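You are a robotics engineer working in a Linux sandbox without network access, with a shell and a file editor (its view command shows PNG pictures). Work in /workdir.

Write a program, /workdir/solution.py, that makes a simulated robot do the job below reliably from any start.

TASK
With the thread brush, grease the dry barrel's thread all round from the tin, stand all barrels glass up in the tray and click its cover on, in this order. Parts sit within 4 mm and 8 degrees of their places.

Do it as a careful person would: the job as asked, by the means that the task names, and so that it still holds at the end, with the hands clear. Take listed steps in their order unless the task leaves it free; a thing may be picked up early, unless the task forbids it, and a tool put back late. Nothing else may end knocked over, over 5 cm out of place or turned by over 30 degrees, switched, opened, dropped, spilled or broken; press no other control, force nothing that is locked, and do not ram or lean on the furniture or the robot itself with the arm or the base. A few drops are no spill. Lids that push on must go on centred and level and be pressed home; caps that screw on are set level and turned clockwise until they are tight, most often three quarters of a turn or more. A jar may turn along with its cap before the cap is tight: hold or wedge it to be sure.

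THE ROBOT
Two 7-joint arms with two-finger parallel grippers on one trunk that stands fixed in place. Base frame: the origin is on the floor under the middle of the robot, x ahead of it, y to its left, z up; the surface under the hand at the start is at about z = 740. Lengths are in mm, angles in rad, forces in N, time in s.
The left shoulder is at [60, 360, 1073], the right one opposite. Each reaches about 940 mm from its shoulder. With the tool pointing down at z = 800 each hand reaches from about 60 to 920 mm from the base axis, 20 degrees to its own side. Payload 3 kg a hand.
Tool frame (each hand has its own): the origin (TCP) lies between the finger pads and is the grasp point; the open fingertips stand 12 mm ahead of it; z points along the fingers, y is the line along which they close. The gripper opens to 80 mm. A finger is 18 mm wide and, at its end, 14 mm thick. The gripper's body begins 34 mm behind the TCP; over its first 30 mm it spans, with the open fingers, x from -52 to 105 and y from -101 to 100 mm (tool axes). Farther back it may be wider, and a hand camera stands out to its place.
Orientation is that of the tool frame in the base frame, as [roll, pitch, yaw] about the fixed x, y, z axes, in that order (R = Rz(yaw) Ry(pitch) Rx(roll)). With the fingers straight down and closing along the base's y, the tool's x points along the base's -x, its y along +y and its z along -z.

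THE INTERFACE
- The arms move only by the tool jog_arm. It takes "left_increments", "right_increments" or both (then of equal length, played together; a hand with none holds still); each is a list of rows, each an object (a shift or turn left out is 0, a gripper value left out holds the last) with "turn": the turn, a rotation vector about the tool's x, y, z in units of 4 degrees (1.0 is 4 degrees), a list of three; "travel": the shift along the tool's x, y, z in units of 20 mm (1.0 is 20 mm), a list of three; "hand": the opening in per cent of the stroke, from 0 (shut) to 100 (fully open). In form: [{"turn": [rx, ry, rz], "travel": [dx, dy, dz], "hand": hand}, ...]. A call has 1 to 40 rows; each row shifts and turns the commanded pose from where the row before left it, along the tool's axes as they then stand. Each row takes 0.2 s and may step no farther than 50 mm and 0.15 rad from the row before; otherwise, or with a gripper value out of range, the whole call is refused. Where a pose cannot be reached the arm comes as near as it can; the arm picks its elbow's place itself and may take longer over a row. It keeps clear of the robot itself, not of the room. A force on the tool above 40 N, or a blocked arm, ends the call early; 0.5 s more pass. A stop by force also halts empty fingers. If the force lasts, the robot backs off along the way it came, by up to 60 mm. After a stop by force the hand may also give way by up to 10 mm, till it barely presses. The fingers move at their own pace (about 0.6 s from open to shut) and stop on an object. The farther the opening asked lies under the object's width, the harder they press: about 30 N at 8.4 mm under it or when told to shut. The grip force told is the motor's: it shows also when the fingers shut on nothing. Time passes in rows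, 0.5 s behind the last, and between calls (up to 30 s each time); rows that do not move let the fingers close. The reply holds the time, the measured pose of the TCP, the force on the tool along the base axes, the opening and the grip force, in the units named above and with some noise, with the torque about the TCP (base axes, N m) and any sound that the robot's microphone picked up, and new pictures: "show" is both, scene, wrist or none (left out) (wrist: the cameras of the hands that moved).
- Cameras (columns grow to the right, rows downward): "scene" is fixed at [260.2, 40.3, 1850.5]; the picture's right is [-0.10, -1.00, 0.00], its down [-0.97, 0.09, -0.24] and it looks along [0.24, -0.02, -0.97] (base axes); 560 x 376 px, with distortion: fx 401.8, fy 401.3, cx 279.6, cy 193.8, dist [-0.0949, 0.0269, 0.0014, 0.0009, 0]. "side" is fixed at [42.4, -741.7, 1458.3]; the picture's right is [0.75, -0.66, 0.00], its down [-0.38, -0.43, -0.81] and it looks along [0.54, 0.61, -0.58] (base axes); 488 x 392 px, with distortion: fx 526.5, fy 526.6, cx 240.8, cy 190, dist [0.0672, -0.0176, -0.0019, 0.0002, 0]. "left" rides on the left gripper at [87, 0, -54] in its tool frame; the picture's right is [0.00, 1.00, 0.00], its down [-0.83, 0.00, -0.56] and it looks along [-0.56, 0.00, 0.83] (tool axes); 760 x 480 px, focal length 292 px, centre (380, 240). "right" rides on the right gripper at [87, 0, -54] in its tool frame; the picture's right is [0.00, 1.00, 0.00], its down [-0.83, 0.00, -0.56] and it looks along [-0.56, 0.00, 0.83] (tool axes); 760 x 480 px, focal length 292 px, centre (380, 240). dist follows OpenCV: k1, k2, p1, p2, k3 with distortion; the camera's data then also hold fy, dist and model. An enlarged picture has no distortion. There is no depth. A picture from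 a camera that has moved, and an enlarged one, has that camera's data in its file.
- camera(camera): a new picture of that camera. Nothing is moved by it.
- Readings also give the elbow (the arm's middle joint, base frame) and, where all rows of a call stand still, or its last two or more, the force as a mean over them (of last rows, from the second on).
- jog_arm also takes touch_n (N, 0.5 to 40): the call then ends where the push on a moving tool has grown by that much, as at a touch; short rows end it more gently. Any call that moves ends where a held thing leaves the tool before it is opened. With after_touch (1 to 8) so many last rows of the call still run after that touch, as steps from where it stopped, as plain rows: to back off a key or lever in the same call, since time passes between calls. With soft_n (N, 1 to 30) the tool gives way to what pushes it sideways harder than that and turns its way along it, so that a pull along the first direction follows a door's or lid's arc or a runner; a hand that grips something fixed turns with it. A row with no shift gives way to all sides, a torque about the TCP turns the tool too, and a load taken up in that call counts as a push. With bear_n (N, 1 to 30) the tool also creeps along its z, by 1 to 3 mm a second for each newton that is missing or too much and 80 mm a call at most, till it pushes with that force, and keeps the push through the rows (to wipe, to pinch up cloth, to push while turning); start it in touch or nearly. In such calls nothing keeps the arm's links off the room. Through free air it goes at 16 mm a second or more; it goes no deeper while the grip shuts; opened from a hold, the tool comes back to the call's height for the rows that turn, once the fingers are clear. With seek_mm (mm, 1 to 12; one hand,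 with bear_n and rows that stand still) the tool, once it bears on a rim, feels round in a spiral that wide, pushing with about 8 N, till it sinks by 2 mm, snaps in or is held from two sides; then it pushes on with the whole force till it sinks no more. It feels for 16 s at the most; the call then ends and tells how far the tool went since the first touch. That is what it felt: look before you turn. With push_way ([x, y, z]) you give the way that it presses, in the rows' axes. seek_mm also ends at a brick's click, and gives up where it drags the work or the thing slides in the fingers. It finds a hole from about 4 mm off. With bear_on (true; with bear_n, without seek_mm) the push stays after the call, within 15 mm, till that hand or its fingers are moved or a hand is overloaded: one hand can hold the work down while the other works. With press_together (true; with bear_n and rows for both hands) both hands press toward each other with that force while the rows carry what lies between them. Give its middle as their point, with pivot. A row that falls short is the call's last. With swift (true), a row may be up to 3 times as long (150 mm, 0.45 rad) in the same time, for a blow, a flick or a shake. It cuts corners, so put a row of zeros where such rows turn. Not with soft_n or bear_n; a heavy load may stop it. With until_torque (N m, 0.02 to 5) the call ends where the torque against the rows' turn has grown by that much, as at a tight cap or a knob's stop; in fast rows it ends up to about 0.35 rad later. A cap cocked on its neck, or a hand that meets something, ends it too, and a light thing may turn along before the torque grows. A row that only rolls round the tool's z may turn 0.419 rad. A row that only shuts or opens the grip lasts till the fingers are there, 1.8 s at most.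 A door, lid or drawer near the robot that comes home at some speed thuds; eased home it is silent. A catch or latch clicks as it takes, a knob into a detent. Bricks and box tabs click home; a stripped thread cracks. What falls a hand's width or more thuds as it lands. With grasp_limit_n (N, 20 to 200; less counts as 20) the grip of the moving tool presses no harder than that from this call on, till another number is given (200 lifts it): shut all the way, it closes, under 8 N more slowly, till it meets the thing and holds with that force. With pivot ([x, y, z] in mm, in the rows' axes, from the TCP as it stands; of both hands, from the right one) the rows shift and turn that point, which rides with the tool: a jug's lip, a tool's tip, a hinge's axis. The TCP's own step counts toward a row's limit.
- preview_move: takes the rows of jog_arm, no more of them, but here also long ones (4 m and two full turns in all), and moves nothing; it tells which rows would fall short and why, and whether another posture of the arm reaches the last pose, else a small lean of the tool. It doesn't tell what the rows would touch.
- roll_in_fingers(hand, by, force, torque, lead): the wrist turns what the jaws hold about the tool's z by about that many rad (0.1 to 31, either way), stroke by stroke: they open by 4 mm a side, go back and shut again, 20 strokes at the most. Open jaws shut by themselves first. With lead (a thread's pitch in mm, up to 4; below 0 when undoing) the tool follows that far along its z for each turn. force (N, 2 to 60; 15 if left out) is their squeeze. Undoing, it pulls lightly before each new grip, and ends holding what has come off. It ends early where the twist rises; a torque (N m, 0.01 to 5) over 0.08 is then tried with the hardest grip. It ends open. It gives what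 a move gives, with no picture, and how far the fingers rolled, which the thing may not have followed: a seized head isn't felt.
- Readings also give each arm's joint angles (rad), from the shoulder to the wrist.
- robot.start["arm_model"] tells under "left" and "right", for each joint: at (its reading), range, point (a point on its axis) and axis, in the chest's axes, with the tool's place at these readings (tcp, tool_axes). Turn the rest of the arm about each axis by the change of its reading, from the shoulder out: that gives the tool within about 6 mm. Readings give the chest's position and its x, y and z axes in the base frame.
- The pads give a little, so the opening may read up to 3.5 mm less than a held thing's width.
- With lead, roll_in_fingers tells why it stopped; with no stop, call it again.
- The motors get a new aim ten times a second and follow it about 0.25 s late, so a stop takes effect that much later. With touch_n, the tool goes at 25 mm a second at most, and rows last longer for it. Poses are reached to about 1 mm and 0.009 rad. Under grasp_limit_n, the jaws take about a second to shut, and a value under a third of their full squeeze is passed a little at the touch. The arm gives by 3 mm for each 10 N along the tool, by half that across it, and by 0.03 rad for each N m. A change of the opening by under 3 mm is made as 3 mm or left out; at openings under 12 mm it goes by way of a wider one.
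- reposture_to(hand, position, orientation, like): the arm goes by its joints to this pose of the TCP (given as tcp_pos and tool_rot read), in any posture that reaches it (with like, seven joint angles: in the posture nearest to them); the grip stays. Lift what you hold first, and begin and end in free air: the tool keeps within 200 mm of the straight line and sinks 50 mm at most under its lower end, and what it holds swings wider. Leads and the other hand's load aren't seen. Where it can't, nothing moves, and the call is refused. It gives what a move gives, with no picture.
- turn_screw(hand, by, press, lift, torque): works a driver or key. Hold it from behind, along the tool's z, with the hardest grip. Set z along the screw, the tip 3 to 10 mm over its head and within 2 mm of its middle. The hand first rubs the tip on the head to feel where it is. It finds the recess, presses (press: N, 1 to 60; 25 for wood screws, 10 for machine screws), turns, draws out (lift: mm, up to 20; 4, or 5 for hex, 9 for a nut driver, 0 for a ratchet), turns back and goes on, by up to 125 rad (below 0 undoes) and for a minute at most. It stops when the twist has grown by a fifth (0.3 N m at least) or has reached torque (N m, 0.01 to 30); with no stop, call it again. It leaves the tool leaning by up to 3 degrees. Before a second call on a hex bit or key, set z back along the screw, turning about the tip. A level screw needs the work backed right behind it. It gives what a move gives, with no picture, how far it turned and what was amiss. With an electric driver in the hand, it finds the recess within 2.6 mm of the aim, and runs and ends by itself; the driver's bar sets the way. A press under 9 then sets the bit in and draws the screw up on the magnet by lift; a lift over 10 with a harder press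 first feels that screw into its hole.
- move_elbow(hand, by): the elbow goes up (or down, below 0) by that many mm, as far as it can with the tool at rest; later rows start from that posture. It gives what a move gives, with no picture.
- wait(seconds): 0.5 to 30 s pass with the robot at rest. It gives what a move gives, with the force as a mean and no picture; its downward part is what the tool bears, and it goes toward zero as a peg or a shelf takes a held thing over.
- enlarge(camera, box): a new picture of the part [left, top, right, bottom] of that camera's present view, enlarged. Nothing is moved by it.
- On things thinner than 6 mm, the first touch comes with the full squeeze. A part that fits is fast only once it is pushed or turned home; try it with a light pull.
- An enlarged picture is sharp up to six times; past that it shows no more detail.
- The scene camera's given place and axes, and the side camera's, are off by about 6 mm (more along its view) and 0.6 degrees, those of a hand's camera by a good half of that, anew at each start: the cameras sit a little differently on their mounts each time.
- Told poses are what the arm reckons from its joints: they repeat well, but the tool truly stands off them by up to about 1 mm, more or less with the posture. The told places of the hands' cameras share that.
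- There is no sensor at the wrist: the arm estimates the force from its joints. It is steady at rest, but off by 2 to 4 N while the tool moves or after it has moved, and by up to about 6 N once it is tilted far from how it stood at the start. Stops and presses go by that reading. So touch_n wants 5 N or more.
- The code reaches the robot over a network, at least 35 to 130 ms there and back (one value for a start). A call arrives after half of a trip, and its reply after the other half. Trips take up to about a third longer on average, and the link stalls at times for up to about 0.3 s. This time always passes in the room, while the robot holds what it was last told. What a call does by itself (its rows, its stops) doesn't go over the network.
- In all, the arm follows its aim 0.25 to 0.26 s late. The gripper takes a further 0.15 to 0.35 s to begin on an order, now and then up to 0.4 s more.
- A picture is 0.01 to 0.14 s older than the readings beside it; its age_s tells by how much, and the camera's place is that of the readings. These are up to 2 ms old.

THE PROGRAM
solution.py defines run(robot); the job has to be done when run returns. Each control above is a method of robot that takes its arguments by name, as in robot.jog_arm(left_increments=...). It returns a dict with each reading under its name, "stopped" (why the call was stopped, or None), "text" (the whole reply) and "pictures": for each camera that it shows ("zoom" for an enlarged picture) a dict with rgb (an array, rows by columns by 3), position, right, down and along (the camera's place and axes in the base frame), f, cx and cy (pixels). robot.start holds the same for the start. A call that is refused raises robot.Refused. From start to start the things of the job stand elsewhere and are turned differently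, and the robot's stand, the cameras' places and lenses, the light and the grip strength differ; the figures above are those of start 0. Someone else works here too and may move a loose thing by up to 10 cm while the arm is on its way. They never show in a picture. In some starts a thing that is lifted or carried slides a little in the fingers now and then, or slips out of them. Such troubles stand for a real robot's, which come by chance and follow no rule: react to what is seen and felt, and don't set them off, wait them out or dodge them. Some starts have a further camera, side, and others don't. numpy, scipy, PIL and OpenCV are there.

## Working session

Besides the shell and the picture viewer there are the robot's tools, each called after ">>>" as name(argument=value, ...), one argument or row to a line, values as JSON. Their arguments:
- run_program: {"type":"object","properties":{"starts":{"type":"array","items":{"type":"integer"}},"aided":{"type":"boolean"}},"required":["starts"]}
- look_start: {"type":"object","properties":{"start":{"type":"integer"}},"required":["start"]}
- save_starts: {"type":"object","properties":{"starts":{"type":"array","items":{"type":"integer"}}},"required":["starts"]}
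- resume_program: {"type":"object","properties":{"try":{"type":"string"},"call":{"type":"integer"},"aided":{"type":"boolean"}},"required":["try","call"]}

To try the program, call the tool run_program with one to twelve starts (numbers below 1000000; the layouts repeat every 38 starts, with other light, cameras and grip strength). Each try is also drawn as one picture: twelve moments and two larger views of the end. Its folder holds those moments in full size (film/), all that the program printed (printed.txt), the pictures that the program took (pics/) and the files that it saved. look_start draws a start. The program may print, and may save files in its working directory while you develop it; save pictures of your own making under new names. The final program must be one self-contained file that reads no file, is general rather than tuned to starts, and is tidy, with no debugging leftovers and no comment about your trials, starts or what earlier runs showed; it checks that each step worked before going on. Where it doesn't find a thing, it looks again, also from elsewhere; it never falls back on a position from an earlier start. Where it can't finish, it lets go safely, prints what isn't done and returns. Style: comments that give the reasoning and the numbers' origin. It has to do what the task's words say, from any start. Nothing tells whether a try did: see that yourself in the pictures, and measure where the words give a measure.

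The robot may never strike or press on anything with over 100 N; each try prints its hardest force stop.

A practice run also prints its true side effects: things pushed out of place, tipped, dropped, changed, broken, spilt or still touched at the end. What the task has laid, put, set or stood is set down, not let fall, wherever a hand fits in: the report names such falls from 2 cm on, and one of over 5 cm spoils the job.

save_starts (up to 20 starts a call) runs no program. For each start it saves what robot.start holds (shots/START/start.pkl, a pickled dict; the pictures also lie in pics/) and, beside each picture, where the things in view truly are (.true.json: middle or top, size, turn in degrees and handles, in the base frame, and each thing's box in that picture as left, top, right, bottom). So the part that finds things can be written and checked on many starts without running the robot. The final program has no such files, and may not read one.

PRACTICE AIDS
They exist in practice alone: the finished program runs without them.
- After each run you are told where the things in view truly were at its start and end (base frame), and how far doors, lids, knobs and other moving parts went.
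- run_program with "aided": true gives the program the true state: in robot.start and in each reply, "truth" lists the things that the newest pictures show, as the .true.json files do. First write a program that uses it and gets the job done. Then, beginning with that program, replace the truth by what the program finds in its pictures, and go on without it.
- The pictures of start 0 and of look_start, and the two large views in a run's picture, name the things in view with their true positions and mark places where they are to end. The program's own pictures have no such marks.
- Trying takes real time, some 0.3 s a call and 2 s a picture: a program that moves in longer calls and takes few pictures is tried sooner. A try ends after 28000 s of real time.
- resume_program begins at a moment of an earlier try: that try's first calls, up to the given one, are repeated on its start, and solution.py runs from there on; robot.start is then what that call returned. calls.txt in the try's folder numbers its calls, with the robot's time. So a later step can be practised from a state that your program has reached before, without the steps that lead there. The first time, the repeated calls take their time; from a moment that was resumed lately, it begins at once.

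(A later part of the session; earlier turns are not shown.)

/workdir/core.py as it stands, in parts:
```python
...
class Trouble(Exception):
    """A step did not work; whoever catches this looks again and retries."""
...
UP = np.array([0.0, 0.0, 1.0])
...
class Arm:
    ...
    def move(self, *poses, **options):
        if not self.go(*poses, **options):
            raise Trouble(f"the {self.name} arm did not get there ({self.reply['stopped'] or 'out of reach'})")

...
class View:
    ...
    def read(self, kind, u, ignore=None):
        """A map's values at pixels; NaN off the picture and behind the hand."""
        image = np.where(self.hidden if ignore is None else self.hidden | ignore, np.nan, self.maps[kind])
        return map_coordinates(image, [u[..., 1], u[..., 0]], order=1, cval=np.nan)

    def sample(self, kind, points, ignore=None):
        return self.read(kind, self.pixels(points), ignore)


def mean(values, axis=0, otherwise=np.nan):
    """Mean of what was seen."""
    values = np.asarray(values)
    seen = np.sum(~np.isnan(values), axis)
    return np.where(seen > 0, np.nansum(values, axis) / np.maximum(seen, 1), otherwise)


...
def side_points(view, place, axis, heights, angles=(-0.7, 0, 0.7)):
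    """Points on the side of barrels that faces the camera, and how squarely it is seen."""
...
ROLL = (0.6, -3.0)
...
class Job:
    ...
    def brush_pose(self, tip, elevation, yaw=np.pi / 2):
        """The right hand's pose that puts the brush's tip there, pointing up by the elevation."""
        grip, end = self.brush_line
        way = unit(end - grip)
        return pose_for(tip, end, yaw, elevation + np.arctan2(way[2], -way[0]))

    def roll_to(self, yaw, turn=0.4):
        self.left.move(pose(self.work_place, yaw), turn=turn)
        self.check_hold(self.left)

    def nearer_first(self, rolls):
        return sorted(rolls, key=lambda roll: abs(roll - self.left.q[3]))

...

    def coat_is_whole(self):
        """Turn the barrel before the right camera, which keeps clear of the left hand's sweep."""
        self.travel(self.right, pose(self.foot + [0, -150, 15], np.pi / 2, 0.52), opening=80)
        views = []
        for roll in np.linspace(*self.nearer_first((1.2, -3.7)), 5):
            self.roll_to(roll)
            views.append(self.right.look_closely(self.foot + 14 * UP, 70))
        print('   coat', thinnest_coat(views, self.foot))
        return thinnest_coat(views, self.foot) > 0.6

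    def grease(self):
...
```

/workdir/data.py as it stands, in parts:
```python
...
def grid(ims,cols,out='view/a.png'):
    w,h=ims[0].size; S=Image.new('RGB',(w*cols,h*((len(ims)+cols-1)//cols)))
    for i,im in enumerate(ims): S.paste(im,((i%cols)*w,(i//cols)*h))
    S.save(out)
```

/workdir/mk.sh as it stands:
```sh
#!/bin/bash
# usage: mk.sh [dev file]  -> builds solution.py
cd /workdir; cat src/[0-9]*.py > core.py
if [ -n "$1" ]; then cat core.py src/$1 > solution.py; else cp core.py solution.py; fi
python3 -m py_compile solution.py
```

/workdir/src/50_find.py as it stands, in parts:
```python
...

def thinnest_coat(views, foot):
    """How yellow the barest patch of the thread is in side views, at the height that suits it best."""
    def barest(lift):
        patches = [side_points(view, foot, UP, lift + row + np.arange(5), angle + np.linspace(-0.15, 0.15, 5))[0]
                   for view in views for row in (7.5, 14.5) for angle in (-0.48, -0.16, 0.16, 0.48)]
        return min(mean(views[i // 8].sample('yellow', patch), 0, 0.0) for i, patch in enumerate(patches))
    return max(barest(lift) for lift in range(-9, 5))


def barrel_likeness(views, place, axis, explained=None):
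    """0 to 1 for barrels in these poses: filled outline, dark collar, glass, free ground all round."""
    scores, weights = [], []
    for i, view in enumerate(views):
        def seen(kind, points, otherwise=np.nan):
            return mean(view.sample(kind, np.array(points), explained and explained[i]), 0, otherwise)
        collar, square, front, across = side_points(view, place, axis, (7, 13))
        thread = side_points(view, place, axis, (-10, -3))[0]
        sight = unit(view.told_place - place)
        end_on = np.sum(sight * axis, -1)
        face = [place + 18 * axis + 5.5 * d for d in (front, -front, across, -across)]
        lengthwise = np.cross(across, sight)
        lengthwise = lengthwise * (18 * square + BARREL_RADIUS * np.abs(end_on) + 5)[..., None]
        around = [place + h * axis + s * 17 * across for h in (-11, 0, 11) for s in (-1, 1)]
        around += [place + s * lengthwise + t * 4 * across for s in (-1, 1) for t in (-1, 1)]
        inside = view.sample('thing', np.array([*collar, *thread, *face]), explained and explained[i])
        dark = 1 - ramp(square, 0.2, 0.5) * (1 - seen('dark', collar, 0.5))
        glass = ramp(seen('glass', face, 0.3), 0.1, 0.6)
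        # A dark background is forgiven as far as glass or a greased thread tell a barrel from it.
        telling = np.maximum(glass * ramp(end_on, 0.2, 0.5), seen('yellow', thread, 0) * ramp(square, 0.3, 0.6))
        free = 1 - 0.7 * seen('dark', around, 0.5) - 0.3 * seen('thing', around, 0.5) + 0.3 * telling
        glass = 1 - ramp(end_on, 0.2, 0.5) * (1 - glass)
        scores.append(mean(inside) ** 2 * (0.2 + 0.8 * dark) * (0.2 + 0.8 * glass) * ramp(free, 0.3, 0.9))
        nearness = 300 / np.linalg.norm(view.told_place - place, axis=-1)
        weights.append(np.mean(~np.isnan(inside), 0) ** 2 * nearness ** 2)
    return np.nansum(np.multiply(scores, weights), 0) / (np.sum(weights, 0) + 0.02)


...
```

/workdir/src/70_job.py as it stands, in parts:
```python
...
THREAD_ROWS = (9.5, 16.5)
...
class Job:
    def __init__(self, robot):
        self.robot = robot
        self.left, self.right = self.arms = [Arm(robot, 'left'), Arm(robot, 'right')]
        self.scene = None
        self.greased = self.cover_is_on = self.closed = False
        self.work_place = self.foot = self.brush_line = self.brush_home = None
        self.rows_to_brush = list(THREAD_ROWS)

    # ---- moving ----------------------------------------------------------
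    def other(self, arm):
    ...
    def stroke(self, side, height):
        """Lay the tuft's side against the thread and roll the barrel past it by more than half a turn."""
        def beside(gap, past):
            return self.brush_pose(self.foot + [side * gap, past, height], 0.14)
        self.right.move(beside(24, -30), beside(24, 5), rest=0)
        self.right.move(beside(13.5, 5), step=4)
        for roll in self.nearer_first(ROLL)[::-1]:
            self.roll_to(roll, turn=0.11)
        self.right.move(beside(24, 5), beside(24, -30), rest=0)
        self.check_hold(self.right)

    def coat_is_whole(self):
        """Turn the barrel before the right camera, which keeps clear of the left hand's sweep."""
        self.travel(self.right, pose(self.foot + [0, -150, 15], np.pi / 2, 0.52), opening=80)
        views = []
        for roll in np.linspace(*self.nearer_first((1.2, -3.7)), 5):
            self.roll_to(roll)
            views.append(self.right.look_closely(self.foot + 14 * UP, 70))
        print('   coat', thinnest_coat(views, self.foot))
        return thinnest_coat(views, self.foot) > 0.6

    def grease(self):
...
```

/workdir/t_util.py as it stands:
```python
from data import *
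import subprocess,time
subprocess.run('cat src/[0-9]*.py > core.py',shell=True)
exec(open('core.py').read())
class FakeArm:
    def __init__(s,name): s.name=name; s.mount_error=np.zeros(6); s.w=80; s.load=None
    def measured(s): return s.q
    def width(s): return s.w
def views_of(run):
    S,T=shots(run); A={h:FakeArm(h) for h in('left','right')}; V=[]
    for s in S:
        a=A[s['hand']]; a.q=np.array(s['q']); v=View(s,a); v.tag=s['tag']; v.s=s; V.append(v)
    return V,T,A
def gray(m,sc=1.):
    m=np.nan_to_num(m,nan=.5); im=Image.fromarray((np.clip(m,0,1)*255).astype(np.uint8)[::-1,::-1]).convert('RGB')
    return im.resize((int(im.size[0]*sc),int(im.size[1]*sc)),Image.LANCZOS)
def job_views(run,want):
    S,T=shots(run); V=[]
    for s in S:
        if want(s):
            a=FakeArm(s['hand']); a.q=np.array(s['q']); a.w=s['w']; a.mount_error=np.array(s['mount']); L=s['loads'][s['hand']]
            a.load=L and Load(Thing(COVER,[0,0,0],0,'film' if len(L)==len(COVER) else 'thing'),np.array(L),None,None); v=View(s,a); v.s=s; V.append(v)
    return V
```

```bash
cd /workdir; cat > t4.py <<'E'
from t_util import *
import sys
ims=[]
for run in sorted(sum([glob.glob(f'runs/{p}_*') for p in sys.argv[1:]],[])):
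  V=job_views(run,lambda s:s['tag'].endswith('coat_is_whole'))
  for k in range(len(V)//5):
    W=V[len(V)%5+5*k:][:5]; foot=np.array(W[0].s['qs']['left'][:3])-35*UP
    for v in W: g=cv2.GaussianBlur(v.s['rgb'][...,1].astype(float),(0,0),.7)+1; v.maps['gb']=g*(1-v.maps['cream']); v.maps['g']=g
    def patches(kind,shift):
        return np.array([[[mean(v.sample(kind,side_points(v,foot+shift,UP,row+np.arange(0,5,.25),a+np.linspace(-.15,.15,7))[0]),0,0.) for a in(-.48,-.16,.16,.48)] for row in(6.5,13.5)] for v in W])
    lift=max(range(-4,4),key=lambda l:patches('gb',l*UP).mean()); B=patches('gb',lift*UP); G=patches('g',lift*UP)
    R=B/np.median(B,axis=(1,2),keepdims=True); R2=R/np.median(R,0); Q=B/G
    print(run[5:],'lift',lift,'B',np.median(B,axis=(1,2)).round(),'relview',R.min().round(2),'relpos',R2.min().round(2),'rows',np.median(R,axis=(0,2)),'ratio',Q.min().round(3),np.median(Q).round(3),(Q.min()/np.median(Q)).round(2))
    ims.append(Image.fromarray(np.hstack([np.clip(cv2.GaussianBlur(np.nan_to_num(v.sample('gb',side_points(v,foot,UP,np.arange(25,0,-.5),np.linspace(-.9,.9,40))[0])).reshape(50,40),(0,0),1)/np.median(B)*150,0,255) for v in W]).astype(np.uint8)).resize((400,100)).convert('RGB'))
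grid(ims,3)
E
python3 t4.py 031 030 024 021
```

```text
021_start38 lift 0 B [17. 17. 19. 14. 20.] relview 0.53 relpos 0.6 rows [1.01 0.92] ratio 0.137 0.188 0.73
024_start43 lift 0 B [16. 15. 16. 14. 18.] relview 0.68 relpos 0.69 rows [1.01 0.98] ratio 0.119 0.156 0.76
030_start52 lift -1 B [15. 13. 13. 12. 16.] relview 0.79 relpos 0.74 rows [1. 1.] ratio 0.138 0.158 0.87
031_start105 lift 0 B [14. 13. 14. 12. 15.] relview 0.63 relpos 0.66 rows [1.03 0.94] ratio 0.138 0.16 0.86
031_start111 lift 1 B [16. 15. 16. 14. 17.] relview 0.72 relpos 0.72 rows [1.02 0.95] ratio 0.135 0.172 0.79
031_start42 lift 0 B [18. 13. 15. 14. 16.] relview 0.71 relpos 0.71 rows [1.03 0.98] ratio 0.159 0.178 0.89
031_start76 lift -1 B [14. 13. 15. 12. 15.] relview 0.72 relpos 0.74 rows [1.   0.98] ratio 0.147 0.173 0.85
031_start82 lift 0 B [16. 18. 18. 13. 16.] relview 0.72 relpos 0.71 rows [1.05 0.94] ratio 0.165 0.187 0.88
031_start85 lift 1 B [14. 12. 14. 12. 15.] relview 0.71 relpos 0.7 rows [1.03 0.91] ratio 0.168 0.187 0.9
031_start90 lift 1 B [13. 12. 14. 11. 10.] relview 0.59 relpos 0.58 rows [1.01 0.98] ratio 0.13 0.175 0.75
031_start90 lift 1 B [13. 10. 11. 11. 12.] relview 0.77 relpos 0.78 rows [1.03 0.94] ratio 0.152 0.179 0.85
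031_start91 lift 0 B [14. 14. 15. 11. 16.] relview 0.66 relpos 0.69 rows [1.01 0.99] ratio 0.135 0.157 0.86
031_start92 lift 0 B [15. 17. 15. 14. 18.] relview 0.71 relpos 0.72 rows [1.02 0.96] ratio 0.145 0.162 0.89
031_start93 lift 0 B [14. 13. 15. 18. 25.] relview 0.6 relpos 0.82 rows [1.09 0.85] ratio 0.119 0.165 0.72
031_start96 lift 0 B [16. 17. 16. 14. 17.] relview 0.64 relpos 0.74 rows [1.04 0.93] ratio 0.143 0.164 0.87
031_start98 lift 0 B [23. 19. 21. 22. 20.] relview 0.81 relpos 0.83 rows [1.02 0.95] ratio 0.142 0.162 0.88
```

View /workdir/view/a.png

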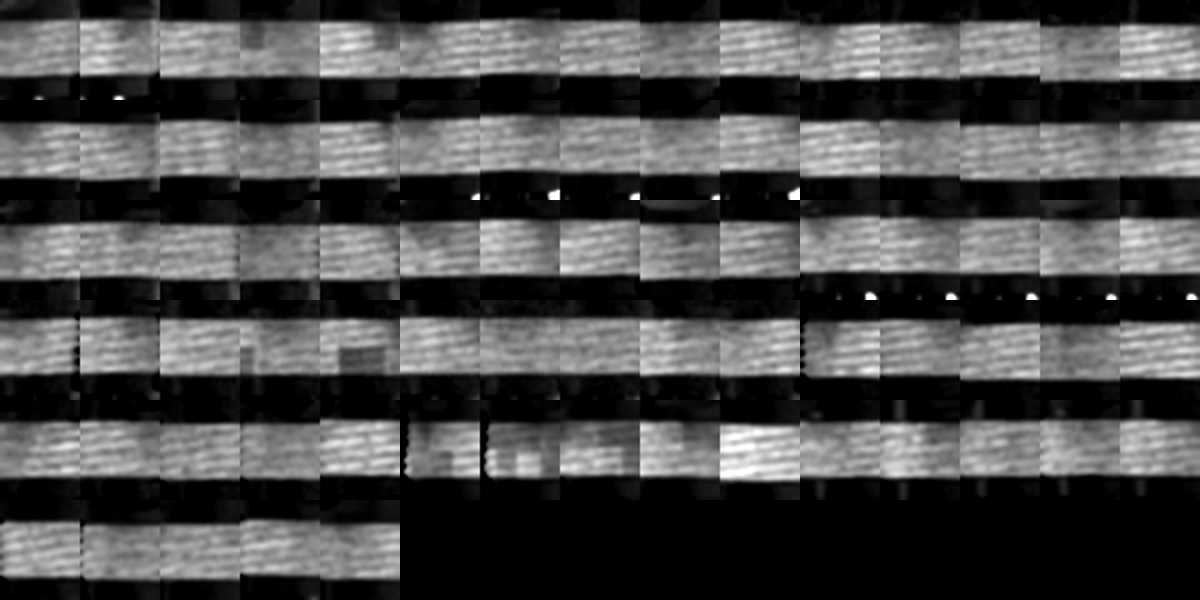

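```bash
cd /workdir; head -22 runs/031_start93/out.txt | cut -c1-120; awk '$1>=44 && $1<=86' runs/031_start93/drift.txt | grep -E "stroke|roll_to" | cut -c1-100; cat > t1.py <<'E'
from t_util import *
V=job_views('runs/031_start93',lambda s:s['tag'].endswith('coat_is_whole'))
grid([Image.fromarray(v.s['rgb']).point(lambda x:min(255,int(x*1.2))).rotate(180).resize((270,270)) for v in V],5)
E
python3 t1.py
```

```text
plan 23 t 42 grease 0 left 0.1 [565.8, 105.3, 787.0, -1.0, 0.0] [556.0, 60.0, 860.0, 0.0, 0.0]
   held 39 dry barre [0.7 0.  0.8] tilt 0
   held 41 dry barre [1.  0.1 0.3] tilt 0
   tuft [-0.6 -0.4 -0.7  1.4] 0.78
   cream 0.5931933985816108
   held 43 thread br [-0.1  0.2  1.1] tilt 25
   held 49 dry barre [ 0.7 -0.6  0. ] tilt 0
   held 51 dry barre [ 1.3  0.4 -0.1] tilt 0
   tuft [-0.2  0.1  3.7 -0.3] 0.72
   cream 0.822127898534139
   held 63 thread br [0.9 0.1 1. ] tilt 24
   held 69 dry barre [ 0.6  0.5 -0.3] tilt 0
   held 71 dry barre [ 0.8 -0.2 -0. ] tilt 0
   tuft [ 0.4  0.1 -6.   0.9] 0.77
   cream 0.7997502485911052
  # 84 grease>put_back>lower>lower stopped in row 10 (right hand): the force on the tool changed by as much as was asked
   lower 1.7 [-1.3 -1.9 -2.1]
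   coat 0.8675174713134766
plan 100 t 231 grease 0 left 1.6 [564.1, 106.0, 787.0, -1.0, 0.0] [661.6, -101.0, 791.0, -1.2, 0.0]
   held 102 dry barre [ 1.9 -0.1  0.5] tilt 0
   inplace thing 1.0 0.9
   lower 0.5 [-0.1 -0.2  5.7]
48 l roll_to [-0.6  0.3  0. ] [ 3. -2.  1.] [ 1.2 -1.   0.2] 22.9
50 l roll_to [ 0.4  0.3 -0.1] [-9. -0.  6.] [ 0.5 -1.   1.2] 22.9
52 r stroke [ 0.6 -0.7 -0.5] [-0. -0.  2.] [-1.7 -1.4 -1. ] 7.5
53 r stroke [-0.5  0.  -0.5] [ 9. -1.  2.] [-3.9  0.  -2.6] 7.5
54 l roll_to [ 0.5 -0.1 -0.4] [ 1. -2. -0.] [1.3 0.5 1.4] 22.9
55 l roll_to [-0.2 -0.3  0.3] [ 8.  2. -6.] [2.9 2.1 1.7] 22.9
56 r stroke [-0.3  0.7  0.1] [-8. -1. -1.] [-1.  -0.6 -0.9] 7.5
57 r stroke [ 1.4 -0.7  0.6] [ 2.  1. -2.] [-1.6 -2.3 -0.6] 7.5
58 r stroke [-0.1  0.2  0.1] [ 1. -0. -2.] [-0.4  0.  -2. ] 7.5
59 l roll_to [-0.5  0.   0.2] [ 8.  3. -6.] [ 0.8 -1.4  0.8] 22.9
60 l roll_to [ 0.2 -0.5  0.2] [-10.  -2.   2.] [-0.2  1.3  0.9] 22.9
61 r stroke [-0.7 -0.1 -0.3] [ 2. -0. -2.] [ 0.3  0.1 -1.4] 7.5
68 l roll_to [-0.2 -0.1 -0.3] [-3. -2.  2.] [1.2 1.3 0.7] 22.9
70 l roll_to [ 0.2 -0.3  0. ] [ 6. -0.  4.] [0.1 0.2 1.2] 22.9
72 r stroke [-0.1 -1.4 -0.3] [-5. -3.  4.] [ 0.1 -1.5 -2.3] 7.5
73 r stroke [-0.3  0.6 -0.1] [ 4. -3.  3.] [-4.7  0.4 -2.3] 7.5
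74 l roll_to [0.1 0.7 0. ] [-6.  9. -2.] [3.2 0.7 0.4] 22.9
75 l roll_to [-0.3  0.4  0.3] [ 3. -4. -0.] [ 2.3  0.1 -0.2] 22.9
76 r stroke [ 0.3 -0.2  0.7] [ 1.  0. -2.] [-0.1 -1.1 -2.7] 7.5
77 r stroke [-0.  -0.1  0.1] [ 1.  0. -2.] [-0.1 -2.1 -2.4] 7.5
78 r stroke [ 1.  -1.3  0.1] [-9.  0.  0.] [ 2.9  0.4 -1.6] 7.5
79 l roll_to [-0.5  0.5  0. ] [-3. -2. -2.] [ 0.6 -0.2  0.4] 22.9
80 l roll_to [-0.7  0.  -0.2] [ 3.  5. -5.] [-1.5  0.6  1.9] 22.9
81 r stroke [-0.1  0.6 -0.3] [4. 2. 1.] [-1.2 -0.9 -1.3] 7.5
```

View /workdir/view/a.png

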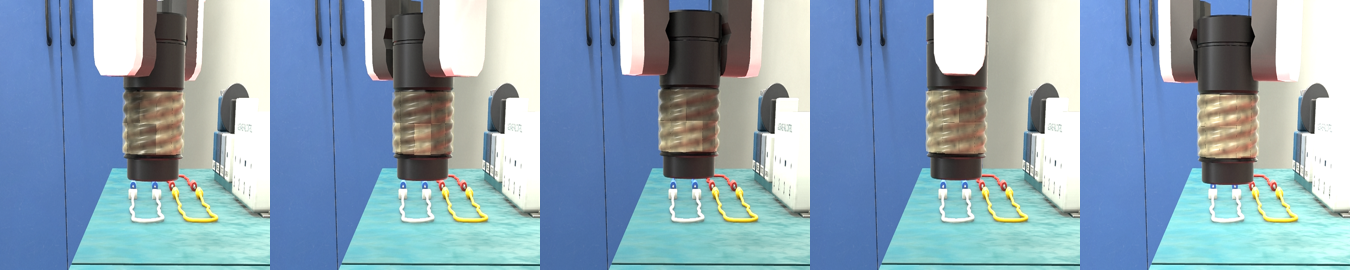

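```bash
cd /workdir
cat > src/dev_g.py <<'E'

def stroke(self, side, height):
    side=-side
    def beside(gap, past): return self.brush_pose(self.foot + [side * gap, past, height], 0.14)
    self.right.move(beside(24, -30), beside(24, 5), rest=3)
    f0=np.array(self.right.reply['left_wrist_force'])
    self.right.move(beside(13.5, 5), step=4, rest=3)
    print('   contact',side,height,(np.array(self.right.reply['left_wrist_force'])-f0).round(1))
    for roll in self.nearer_first(ROLL)[::-1]: self.roll_to(roll, turn=0.11)
    self.right.move(rest=3); f0=np.array(self.right.reply['left_wrist_force'])
    self.right.move(beside(24, 5), rest=3)
    print('   leaving',(f0-np.array(self.right.reply['left_wrist_force'])).round(1))
    self.right.move(beside(24, -30), rest=0)
Job.stroke=stroke
def work(self):
    self.grease(); self.cover_is_on=True
Job.work=work
E
cat src/dev_log.py src/dev_g.py > src/dev_tmp.py; ./mk.sh dev_tmp.py
```

```text
(no output)
```

>>> run_program(
  starts=[93,38],
  aided=true,
)

```text
start 93: the program ran to its end; ended at 350 s after 159 calls; force stops 0; side effects: none; picture: runs/033_start93/film.png
truly, at the start (base frame, mm): thread brush middle [570.0, -195.0, 774.0], turned 90.0 degrees; dry barrel middle [563.0, 107.0, 770.0], turned 53.0 degrees; small blister tray middle [722.0, -136.0, 763.0], turned 168.0 degrees; finished barrel middle [795.0, -5.0, 770.0], turned -23.0 degrees; finished barrel middle [714.0, 174.0, 770.0], turned -177.0 degrees; finished barrel middle [569.0, -32.0, 770.0], turned -165.0 degrees; finished barrel middle [709.0, -23.0, 770.0], turned -51.0 degrees; finished barrel middle [527.0, 22.0, 770.0], turned -16.0 degrees; finished barrel middle [797.0, 160.0, 770.0], turned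 -30.0 degrees; finished barrel middle [845.0, -8.0, 770.0], turned 44.0 degrees; small clear cover middle [705.0, -540.0, 762.0], turned 25.0 degrees; grease tin middle [640.0, -285.0, 762.0], turned -90.0 degrees; lot hole plate middle [725.0, 65.0, 754.0], turned -94.0 degrees
truly, at the end (base frame, mm): thread brush middle [570.0, -194.0, 774.0], turned 90.0 degrees; dry barrel middle [661.0, -100.0, 774.0], turned 132.0 degrees; small blister tray middle [722.0, -136.0, 763.0], turned 168.0 degrees; finished barrel middle [795.0, -5.0, 770.0], turned -23.0 degrees; finished barrel middle [714.0, 174.0, 770.0], turned -177.0 degrees; finished barrel middle [569.0, -32.0, 770.0], turned -165.0 degrees; finished barrel middle [709.0, -23.0, 770.0], turned -51.0 degrees; finished barrel middle [527.0, 22.0, 770.0], turned -16.0 degrees; finished barrel middle [797.0, 160.0, 770.0], turned -30.0 degrees; finished barrel middle [845.0, -8.0, 770.0], turned 44.0 degrees; small clear cover middle [705.0, -540.0, 762.0], turned 25.0 degrees; grease tin middle [640.0, -285.0, 762.0], turned -90.0 degrees

start 38: the program ran to its end; ended at 270 s after 117 calls; force stops 0; side effects: none; picture: runs/033_start38/film.png
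truly, at the start (base frame, mm): thread brush middle [420.0, -95.0, 774.0], turned 90.0 degrees; dry barrel middle [692.0, -39.0, 770.0], turned -128.0 degrees; small blister tray middle [590.0, -45.0, 763.0], turned -90.0 degrees; finished barrel middle [427.0, 76.0, 770.0], turned 19.0 degrees; finished barrel middle [493.0, 280.0, 770.0], turned -170.0 degrees; finished barrel middle [499.0, 26.0, 770.0], turned -10.0 degrees; finished barrel middle [677.0, 278.0, 770.0], turned -40.0 degrees; finished barrel middle [476.0, -104.0, 770.0], turned -99.0 degrees; finished barrel middle [708.0, 184.0, 770.0], turned -34.0 degrees; finished barrel middle [586.0, 253.0, 770.0], turned -30.0 degrees; small clear cover middle [575.0, -422.0, 762.0], turned 80.0 degrees; grease tin middle [517.0, -193.0, 762.0], turned -81.0 degrees; lot hole plate middle [575.0, 165.0, 754.0], turned -94.0 degrees
truly, at the end (base frame, mm): thread brush middle [419.0, -94.0, 774.0], turned 90.0 degrees; dry barrel middle [612.0, 21.0, 774.0], turned -148.0 degrees; small blister tray middle [590.0, -45.0, 763.0], turned -90.0 degrees; finished barrel middle [427.0, 76.0, 770.0], turned 19.0 degrees; finished barrel middle [493.0, 280.0, 770.0], turned -170.0 degrees; finished barrel middle [499.0, 26.0, 770.0], turned -10.0 degrees; finished barrel middle [677.0, 278.0, 770.0], turned -40.0 degrees; finished barrel middle [476.0, -104.0, 770.0], turned -99.0 degrees; finished barrel middle [708.0, 184.0, 770.0], turned -34.0 degrees; finished barrel middle [586.0, 253.0, 770.0], turned -30.0 degrees; small clear cover middle [575.0, -422.0, 762.0], turned 80.0 degrees; grease tin middle [517.0, -193.0, 762.0], turned -81.0 degrees
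```

```bash
cd /workdir; R=$(ls runs | tail -1 | cut -c1-3); echo $R; grep -hE "contact|leaving|tuft|coat" runs/${R}_*/out.txt | cut -c1-100; python3 t4.py $R
```

```text
033
   tuft [-0.6  1.6 -0.8  0.1] 0.84
   tuft [-0.3 -0.9  4.6  0.5] 0.83
   contact 1 9.5 [-2.4 -0.4  0.2]
   leaving [-2.  -0.5 -0.2]
   contact -1 9.5 [ 3.4 -0.3  1.1]
   leaving [ 3.5 -0.3 -0.5]
   tuft [-0.2  0.1  4.3 -0.5] 0.82
   contact 1 16.5 [-1.9  0.2  0. ]
   leaving [-0.4  0.   0.5]
   contact -1 16.5 [ 2.7 -0.2  0.1]
   leaving [2.1 0.1 1.3]
   coat 0.7827986145019531
   tuft [-2.1 -0.6 -1.7  1.5] 0.8
   tuft [0.1 0.7 4.6 0. ] 0.74
   contact 1 9.5 [-1.8  0.9  0.6]
   leaving [-0.6 -0.6  0.2]
   contact -1 9.5 [ 2.4 -0.6 -0.3]
   leaving [ 2.1 -0.2  0. ]
   tuft [-0.5  1.1  5.3 -0.2] 0.74
   contact 1 16.5 [-2.1  0.3  0.1]
   leaving [-2.   0.3 -0.3]
   contact -1 16.5 [ 1.7 -0.1 -0.1]
   leaving [ 1.4 -0.2  0.6]
  # 104 grease>coat_is_whole>roll_to stopped in row 4 (left hand): the held thing left the tool; the
   coat 0.9652738189697265
033_start38 lift 0 B [15. 14. 18. 15. 19.] relview 0.78 relpos 0.79 rows [1.01 0.95] ratio 0.16 0.192 0.83
033_start93 lift 0 B [21. 18. 18. 21. 19.] relview 0.74 relpos 0.72 rows [1.03 0.96] ratio 0.164 0.175 0.94
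```

View /workdir/view/a.png

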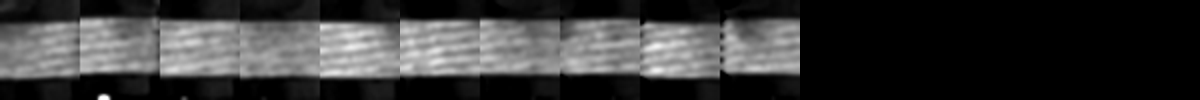

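```bash
cd /workdir; python3 - <<'E'
def sub(f,a,b,n=1):
    s=open(f).read(); assert s.count(a)>=1,(f,a); open(f,'w').write(s.replace(a,b) if n==0 else s.replace(a,b,n))
f='src/70_job.py'
sub(f,'''        self.right.move(beside(24, -30), beside(24, 5), rest=0)
        self.right.move(beside(13.5, 5), step=4)
        for roll in self.nearer_first(ROLL)[::-1]:
            self.roll_to(roll, turn=0.11)
''','''
        def force_at(gap):
            self.right.move(beside(gap, 5), step=8, rest=3)
            return -side * self.right.reply['left_wrist_force'][0]
        self.right.move(beside(24, -30), beside(24, 5), rest=0)
        for roll in self.nearer_first(ROLL)[::-1]:
            # The tuft touches at 17 mm from the axis and gives by 0.6 N/mm. It needs about 3 N to stay
            # in touch all the way round, which the left arm reads well while it rests.
            free, gap = force_at(24), 13.0
            while (push := force_at(gap) - free) < 2.6 and gap > 9.5:
                gap -= min((3.2 - push) / 0.6, 2)
            print('   contact', side, round(gap, 1), round(push, 1))
            if push < 1.5:
                raise Trouble('the brush does not touch the thread')
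            self.roll_to(roll, turn=0.11)
''')
sub(f,'''        print('   coat', thinnest_coat(views, self.foot))
        return thinnest_coat(views, self.foot) > 0.6
''','''        # An even coat reads 0.85 or more, a thin patch under 0.8 and a bare one under 0.3. Light alone
        # may pull the reading down, so less is asked of each further coat.
        self.coats += 1
        print('   coat', thinnest_coat(views, self.foot))
        return thinnest_coat(views, self.foot) > max(0.88 - 0.08 * self.coats, 0.6)
''')
sub(f,"        self.rows_to_brush = list(THREAD_ROWS)\n\n","        self.rows_to_brush, self.coats = list(THREAD_ROWS), 0\n\n")
s=open('src/50_find.py').read(); a=s.index('def thinnest_coat'); b=s.index('def barrel_likeness')
s=s[:a]+'''def thinnest_coat(views, foot):
    """How yellow the barest patch of the thread is in side views, as a share of a full coat.

    A full coat has about 17 % less blue than green. The barrel may have slid in the fingers,
    so the thread is taken to be at the height where the yellow is."""
    def patches(lift):
        heights, angles = lift + np.arange(0, 5, 0.25), np.linspace(-0.15, 0.15, 7)
        return [1 - mean(view.sample('cream', side_points(view, foot, UP, row + heights, angle + angles)[0]), 0, 1.0)
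                for view in views for row in (6.5, 13.5) for angle in (-0.48, -0.16, 0.16, 0.48)]
    yellow = max((patches(lift) for lift in range(-9, 5)), key=np.mean)
    return min(yellow) / max(np.median(yellow), 0.13)


'''+s[b:]
open('src/50_find.py','w').write(s)
E
cat > t5.py <<'E'
from t_util import *
import sys
for run in sorted(sum([glob.glob(f'runs/{p}_*') for p in sys.argv[1:]],[])):
  V=job_views(run,lambda s:s['tag'].endswith('coat_is_whole'))
  for k in range(len(V)//5):
    W=V[len(V)%5+5*k:][:5]; foot=np.array(W[0].s['qs']['left'][:3])-35*UP
    print(run[5:],thinnest_coat(W,foot).round(2),end='; ')
E
time python3 t5.py 021 024 030 031 033
```

```text
021_start38 0.74; 024_start43 0.77; 030_start52 0.83; 031_start105 0.87; 031_start111 0.79; 031_start42 0.89; 031_start76 0.82; 031_start82 0.91; 031_start85 0.9; 031_start90 0.76; 031_start90 0.86; 031_start91 0.86; 031_start92 0.9; 031_start93 0.74; 031_start96 0.86; 031_start98 0.88; 033_start38 0.81; 033_start93 0.94; 
real	0m29.776s
user	0m28.832s
sys	0m0.682s
```

```bash
cd /workdir; grep -E "^plan|^Start|out of reach" runs/031_start90/out.txt | head -6 | cut -c1-200; awk '($1>=23 && $1<=30) || ($1>=99 && $1<=105)' runs/031_start90/drift.txt | cut -c1-100
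```

```text
plan 23 t 47 grease 0 left 3.5 [781.9, 3.8, 787.0, -0.9, 0.0] [542.0, 186.0, 860.0, 0.0, 0.0]
Starting over from a fresh look: the thread is not greased all round
  # 102 clear_hands>put_back>lower>lower None ['left hand out of reach, approached as far as the arm can: row 4 (row 4: the arm is stretched; short by 4.0 mm and 0.0 rad)']
plan 125 t 290 grease 0 left 3.0 [780.8, 4.4, 787.0, -0.9, 0.0] [544.0, 186.0, 860.0, 0.0, 0.0]
Starting over from a fresh look: the tin is not where it was
plan 198 t 473 grease 0 left 3.0 [780.8, 4.5, 787.0, -0.9, 0.0] [542.0, 186.0, 860.0, 0.0, 0.0]
24 l travel [-1.8 -1.5  1.5] [-2.  4. -7.] [-0.8  0.5  0.2] 37.2
26 l take_barrel [-0.  -0.   1.2] [-3. -2. -1.] [-0.4  2.   0.4] 37.2
27 l take [-1.5  0.7 -0.1] [-0.  5.  4.] [1.2 0.2 0.9] 37.2
28 l take [-0.2  0.1 -0. ] [-0.  2.  1.] [1.  0.1 0.9] 22.8
29 l take [ 1.  -0.3 -0.3] [-1. -0.  2.] [ 0.6  0.3 -0.7] 22.8
30 l travel [ 0.9 -0.8 -0.4] [1. 2. 0.] [0.  0.6 0.2] 22.8
99 r park [ 0.2 -0.5 -0.7] [2. 2. 1.] [ 1.2  1.4 -1.4] 80.0
100 l travel [ 0.4  1.6 -0.8] [10. -1. -1.] [2.1 0.9 1.2] 22.8
101 l lower [-0.7  0.3  1.3] [ 3. -0. -1.] [0.6 1.5 0.6] 22.8
102 l lower [-1.2  0.6 17.3] [ 1. -0. -1.] [0.9 0.7 1. ] 22.8
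103 l release [0. 0. 0.] [ 1. -0.  0.] [0.8 0.7 1. ] 31.7
104 l release [ 0.   0.4 -0.5] [ 1. -0.  0.] [ 1.6  0.5 -1.1] 31.7
105 l travel [0.6 0.3 1.8] [-2. -2. -4.] [ 0.8 -0.1 -0.4] 31.7
```

```bash
cd /workdir && ls && wc -l src/*.py && cat mk.sh
```

```text
__pycache__
core.py
data.py
lay.py
lay.txt
lib0.py
meas.py
mk.sh
off0.npy
par.sh
pics
rep.py
runs
sheet.py
shots
solution.py
src
start0
surv.sh
t1.py
t2.py
t3.py
t4.py
t5.py
t_dbg.py
t_find.py
t_plan.py
t_scene.py
t_surv.py
t_util.py
view
vis0.py
   34 src/10_head.py
  165 src/20_arm.py
   76 src/30_shapes.py
   88 src/40_view.py
  419 src/50_find.py
  207 src/60_scene.py
  427 src/70_job.py
   28 src/dev_c1.py
   18 src/dev_c2.py
    5 src/dev_c3.py
   44 src/dev_collect.py
   17 src/dev_g.py
   51 src/dev_log.py
   68 src/dev_tmp.py
 1647 total
#!/bin/bash
# usage: mk.sh [dev file]  -> builds solution.py
cd /workdir; cat src/[0-9]*.py > core.py
if [ -n "$1" ]; then cat core.py src/$1 > solution.py; else cp core.py solution.py; fi
python3 -m py_compile solution.py
```

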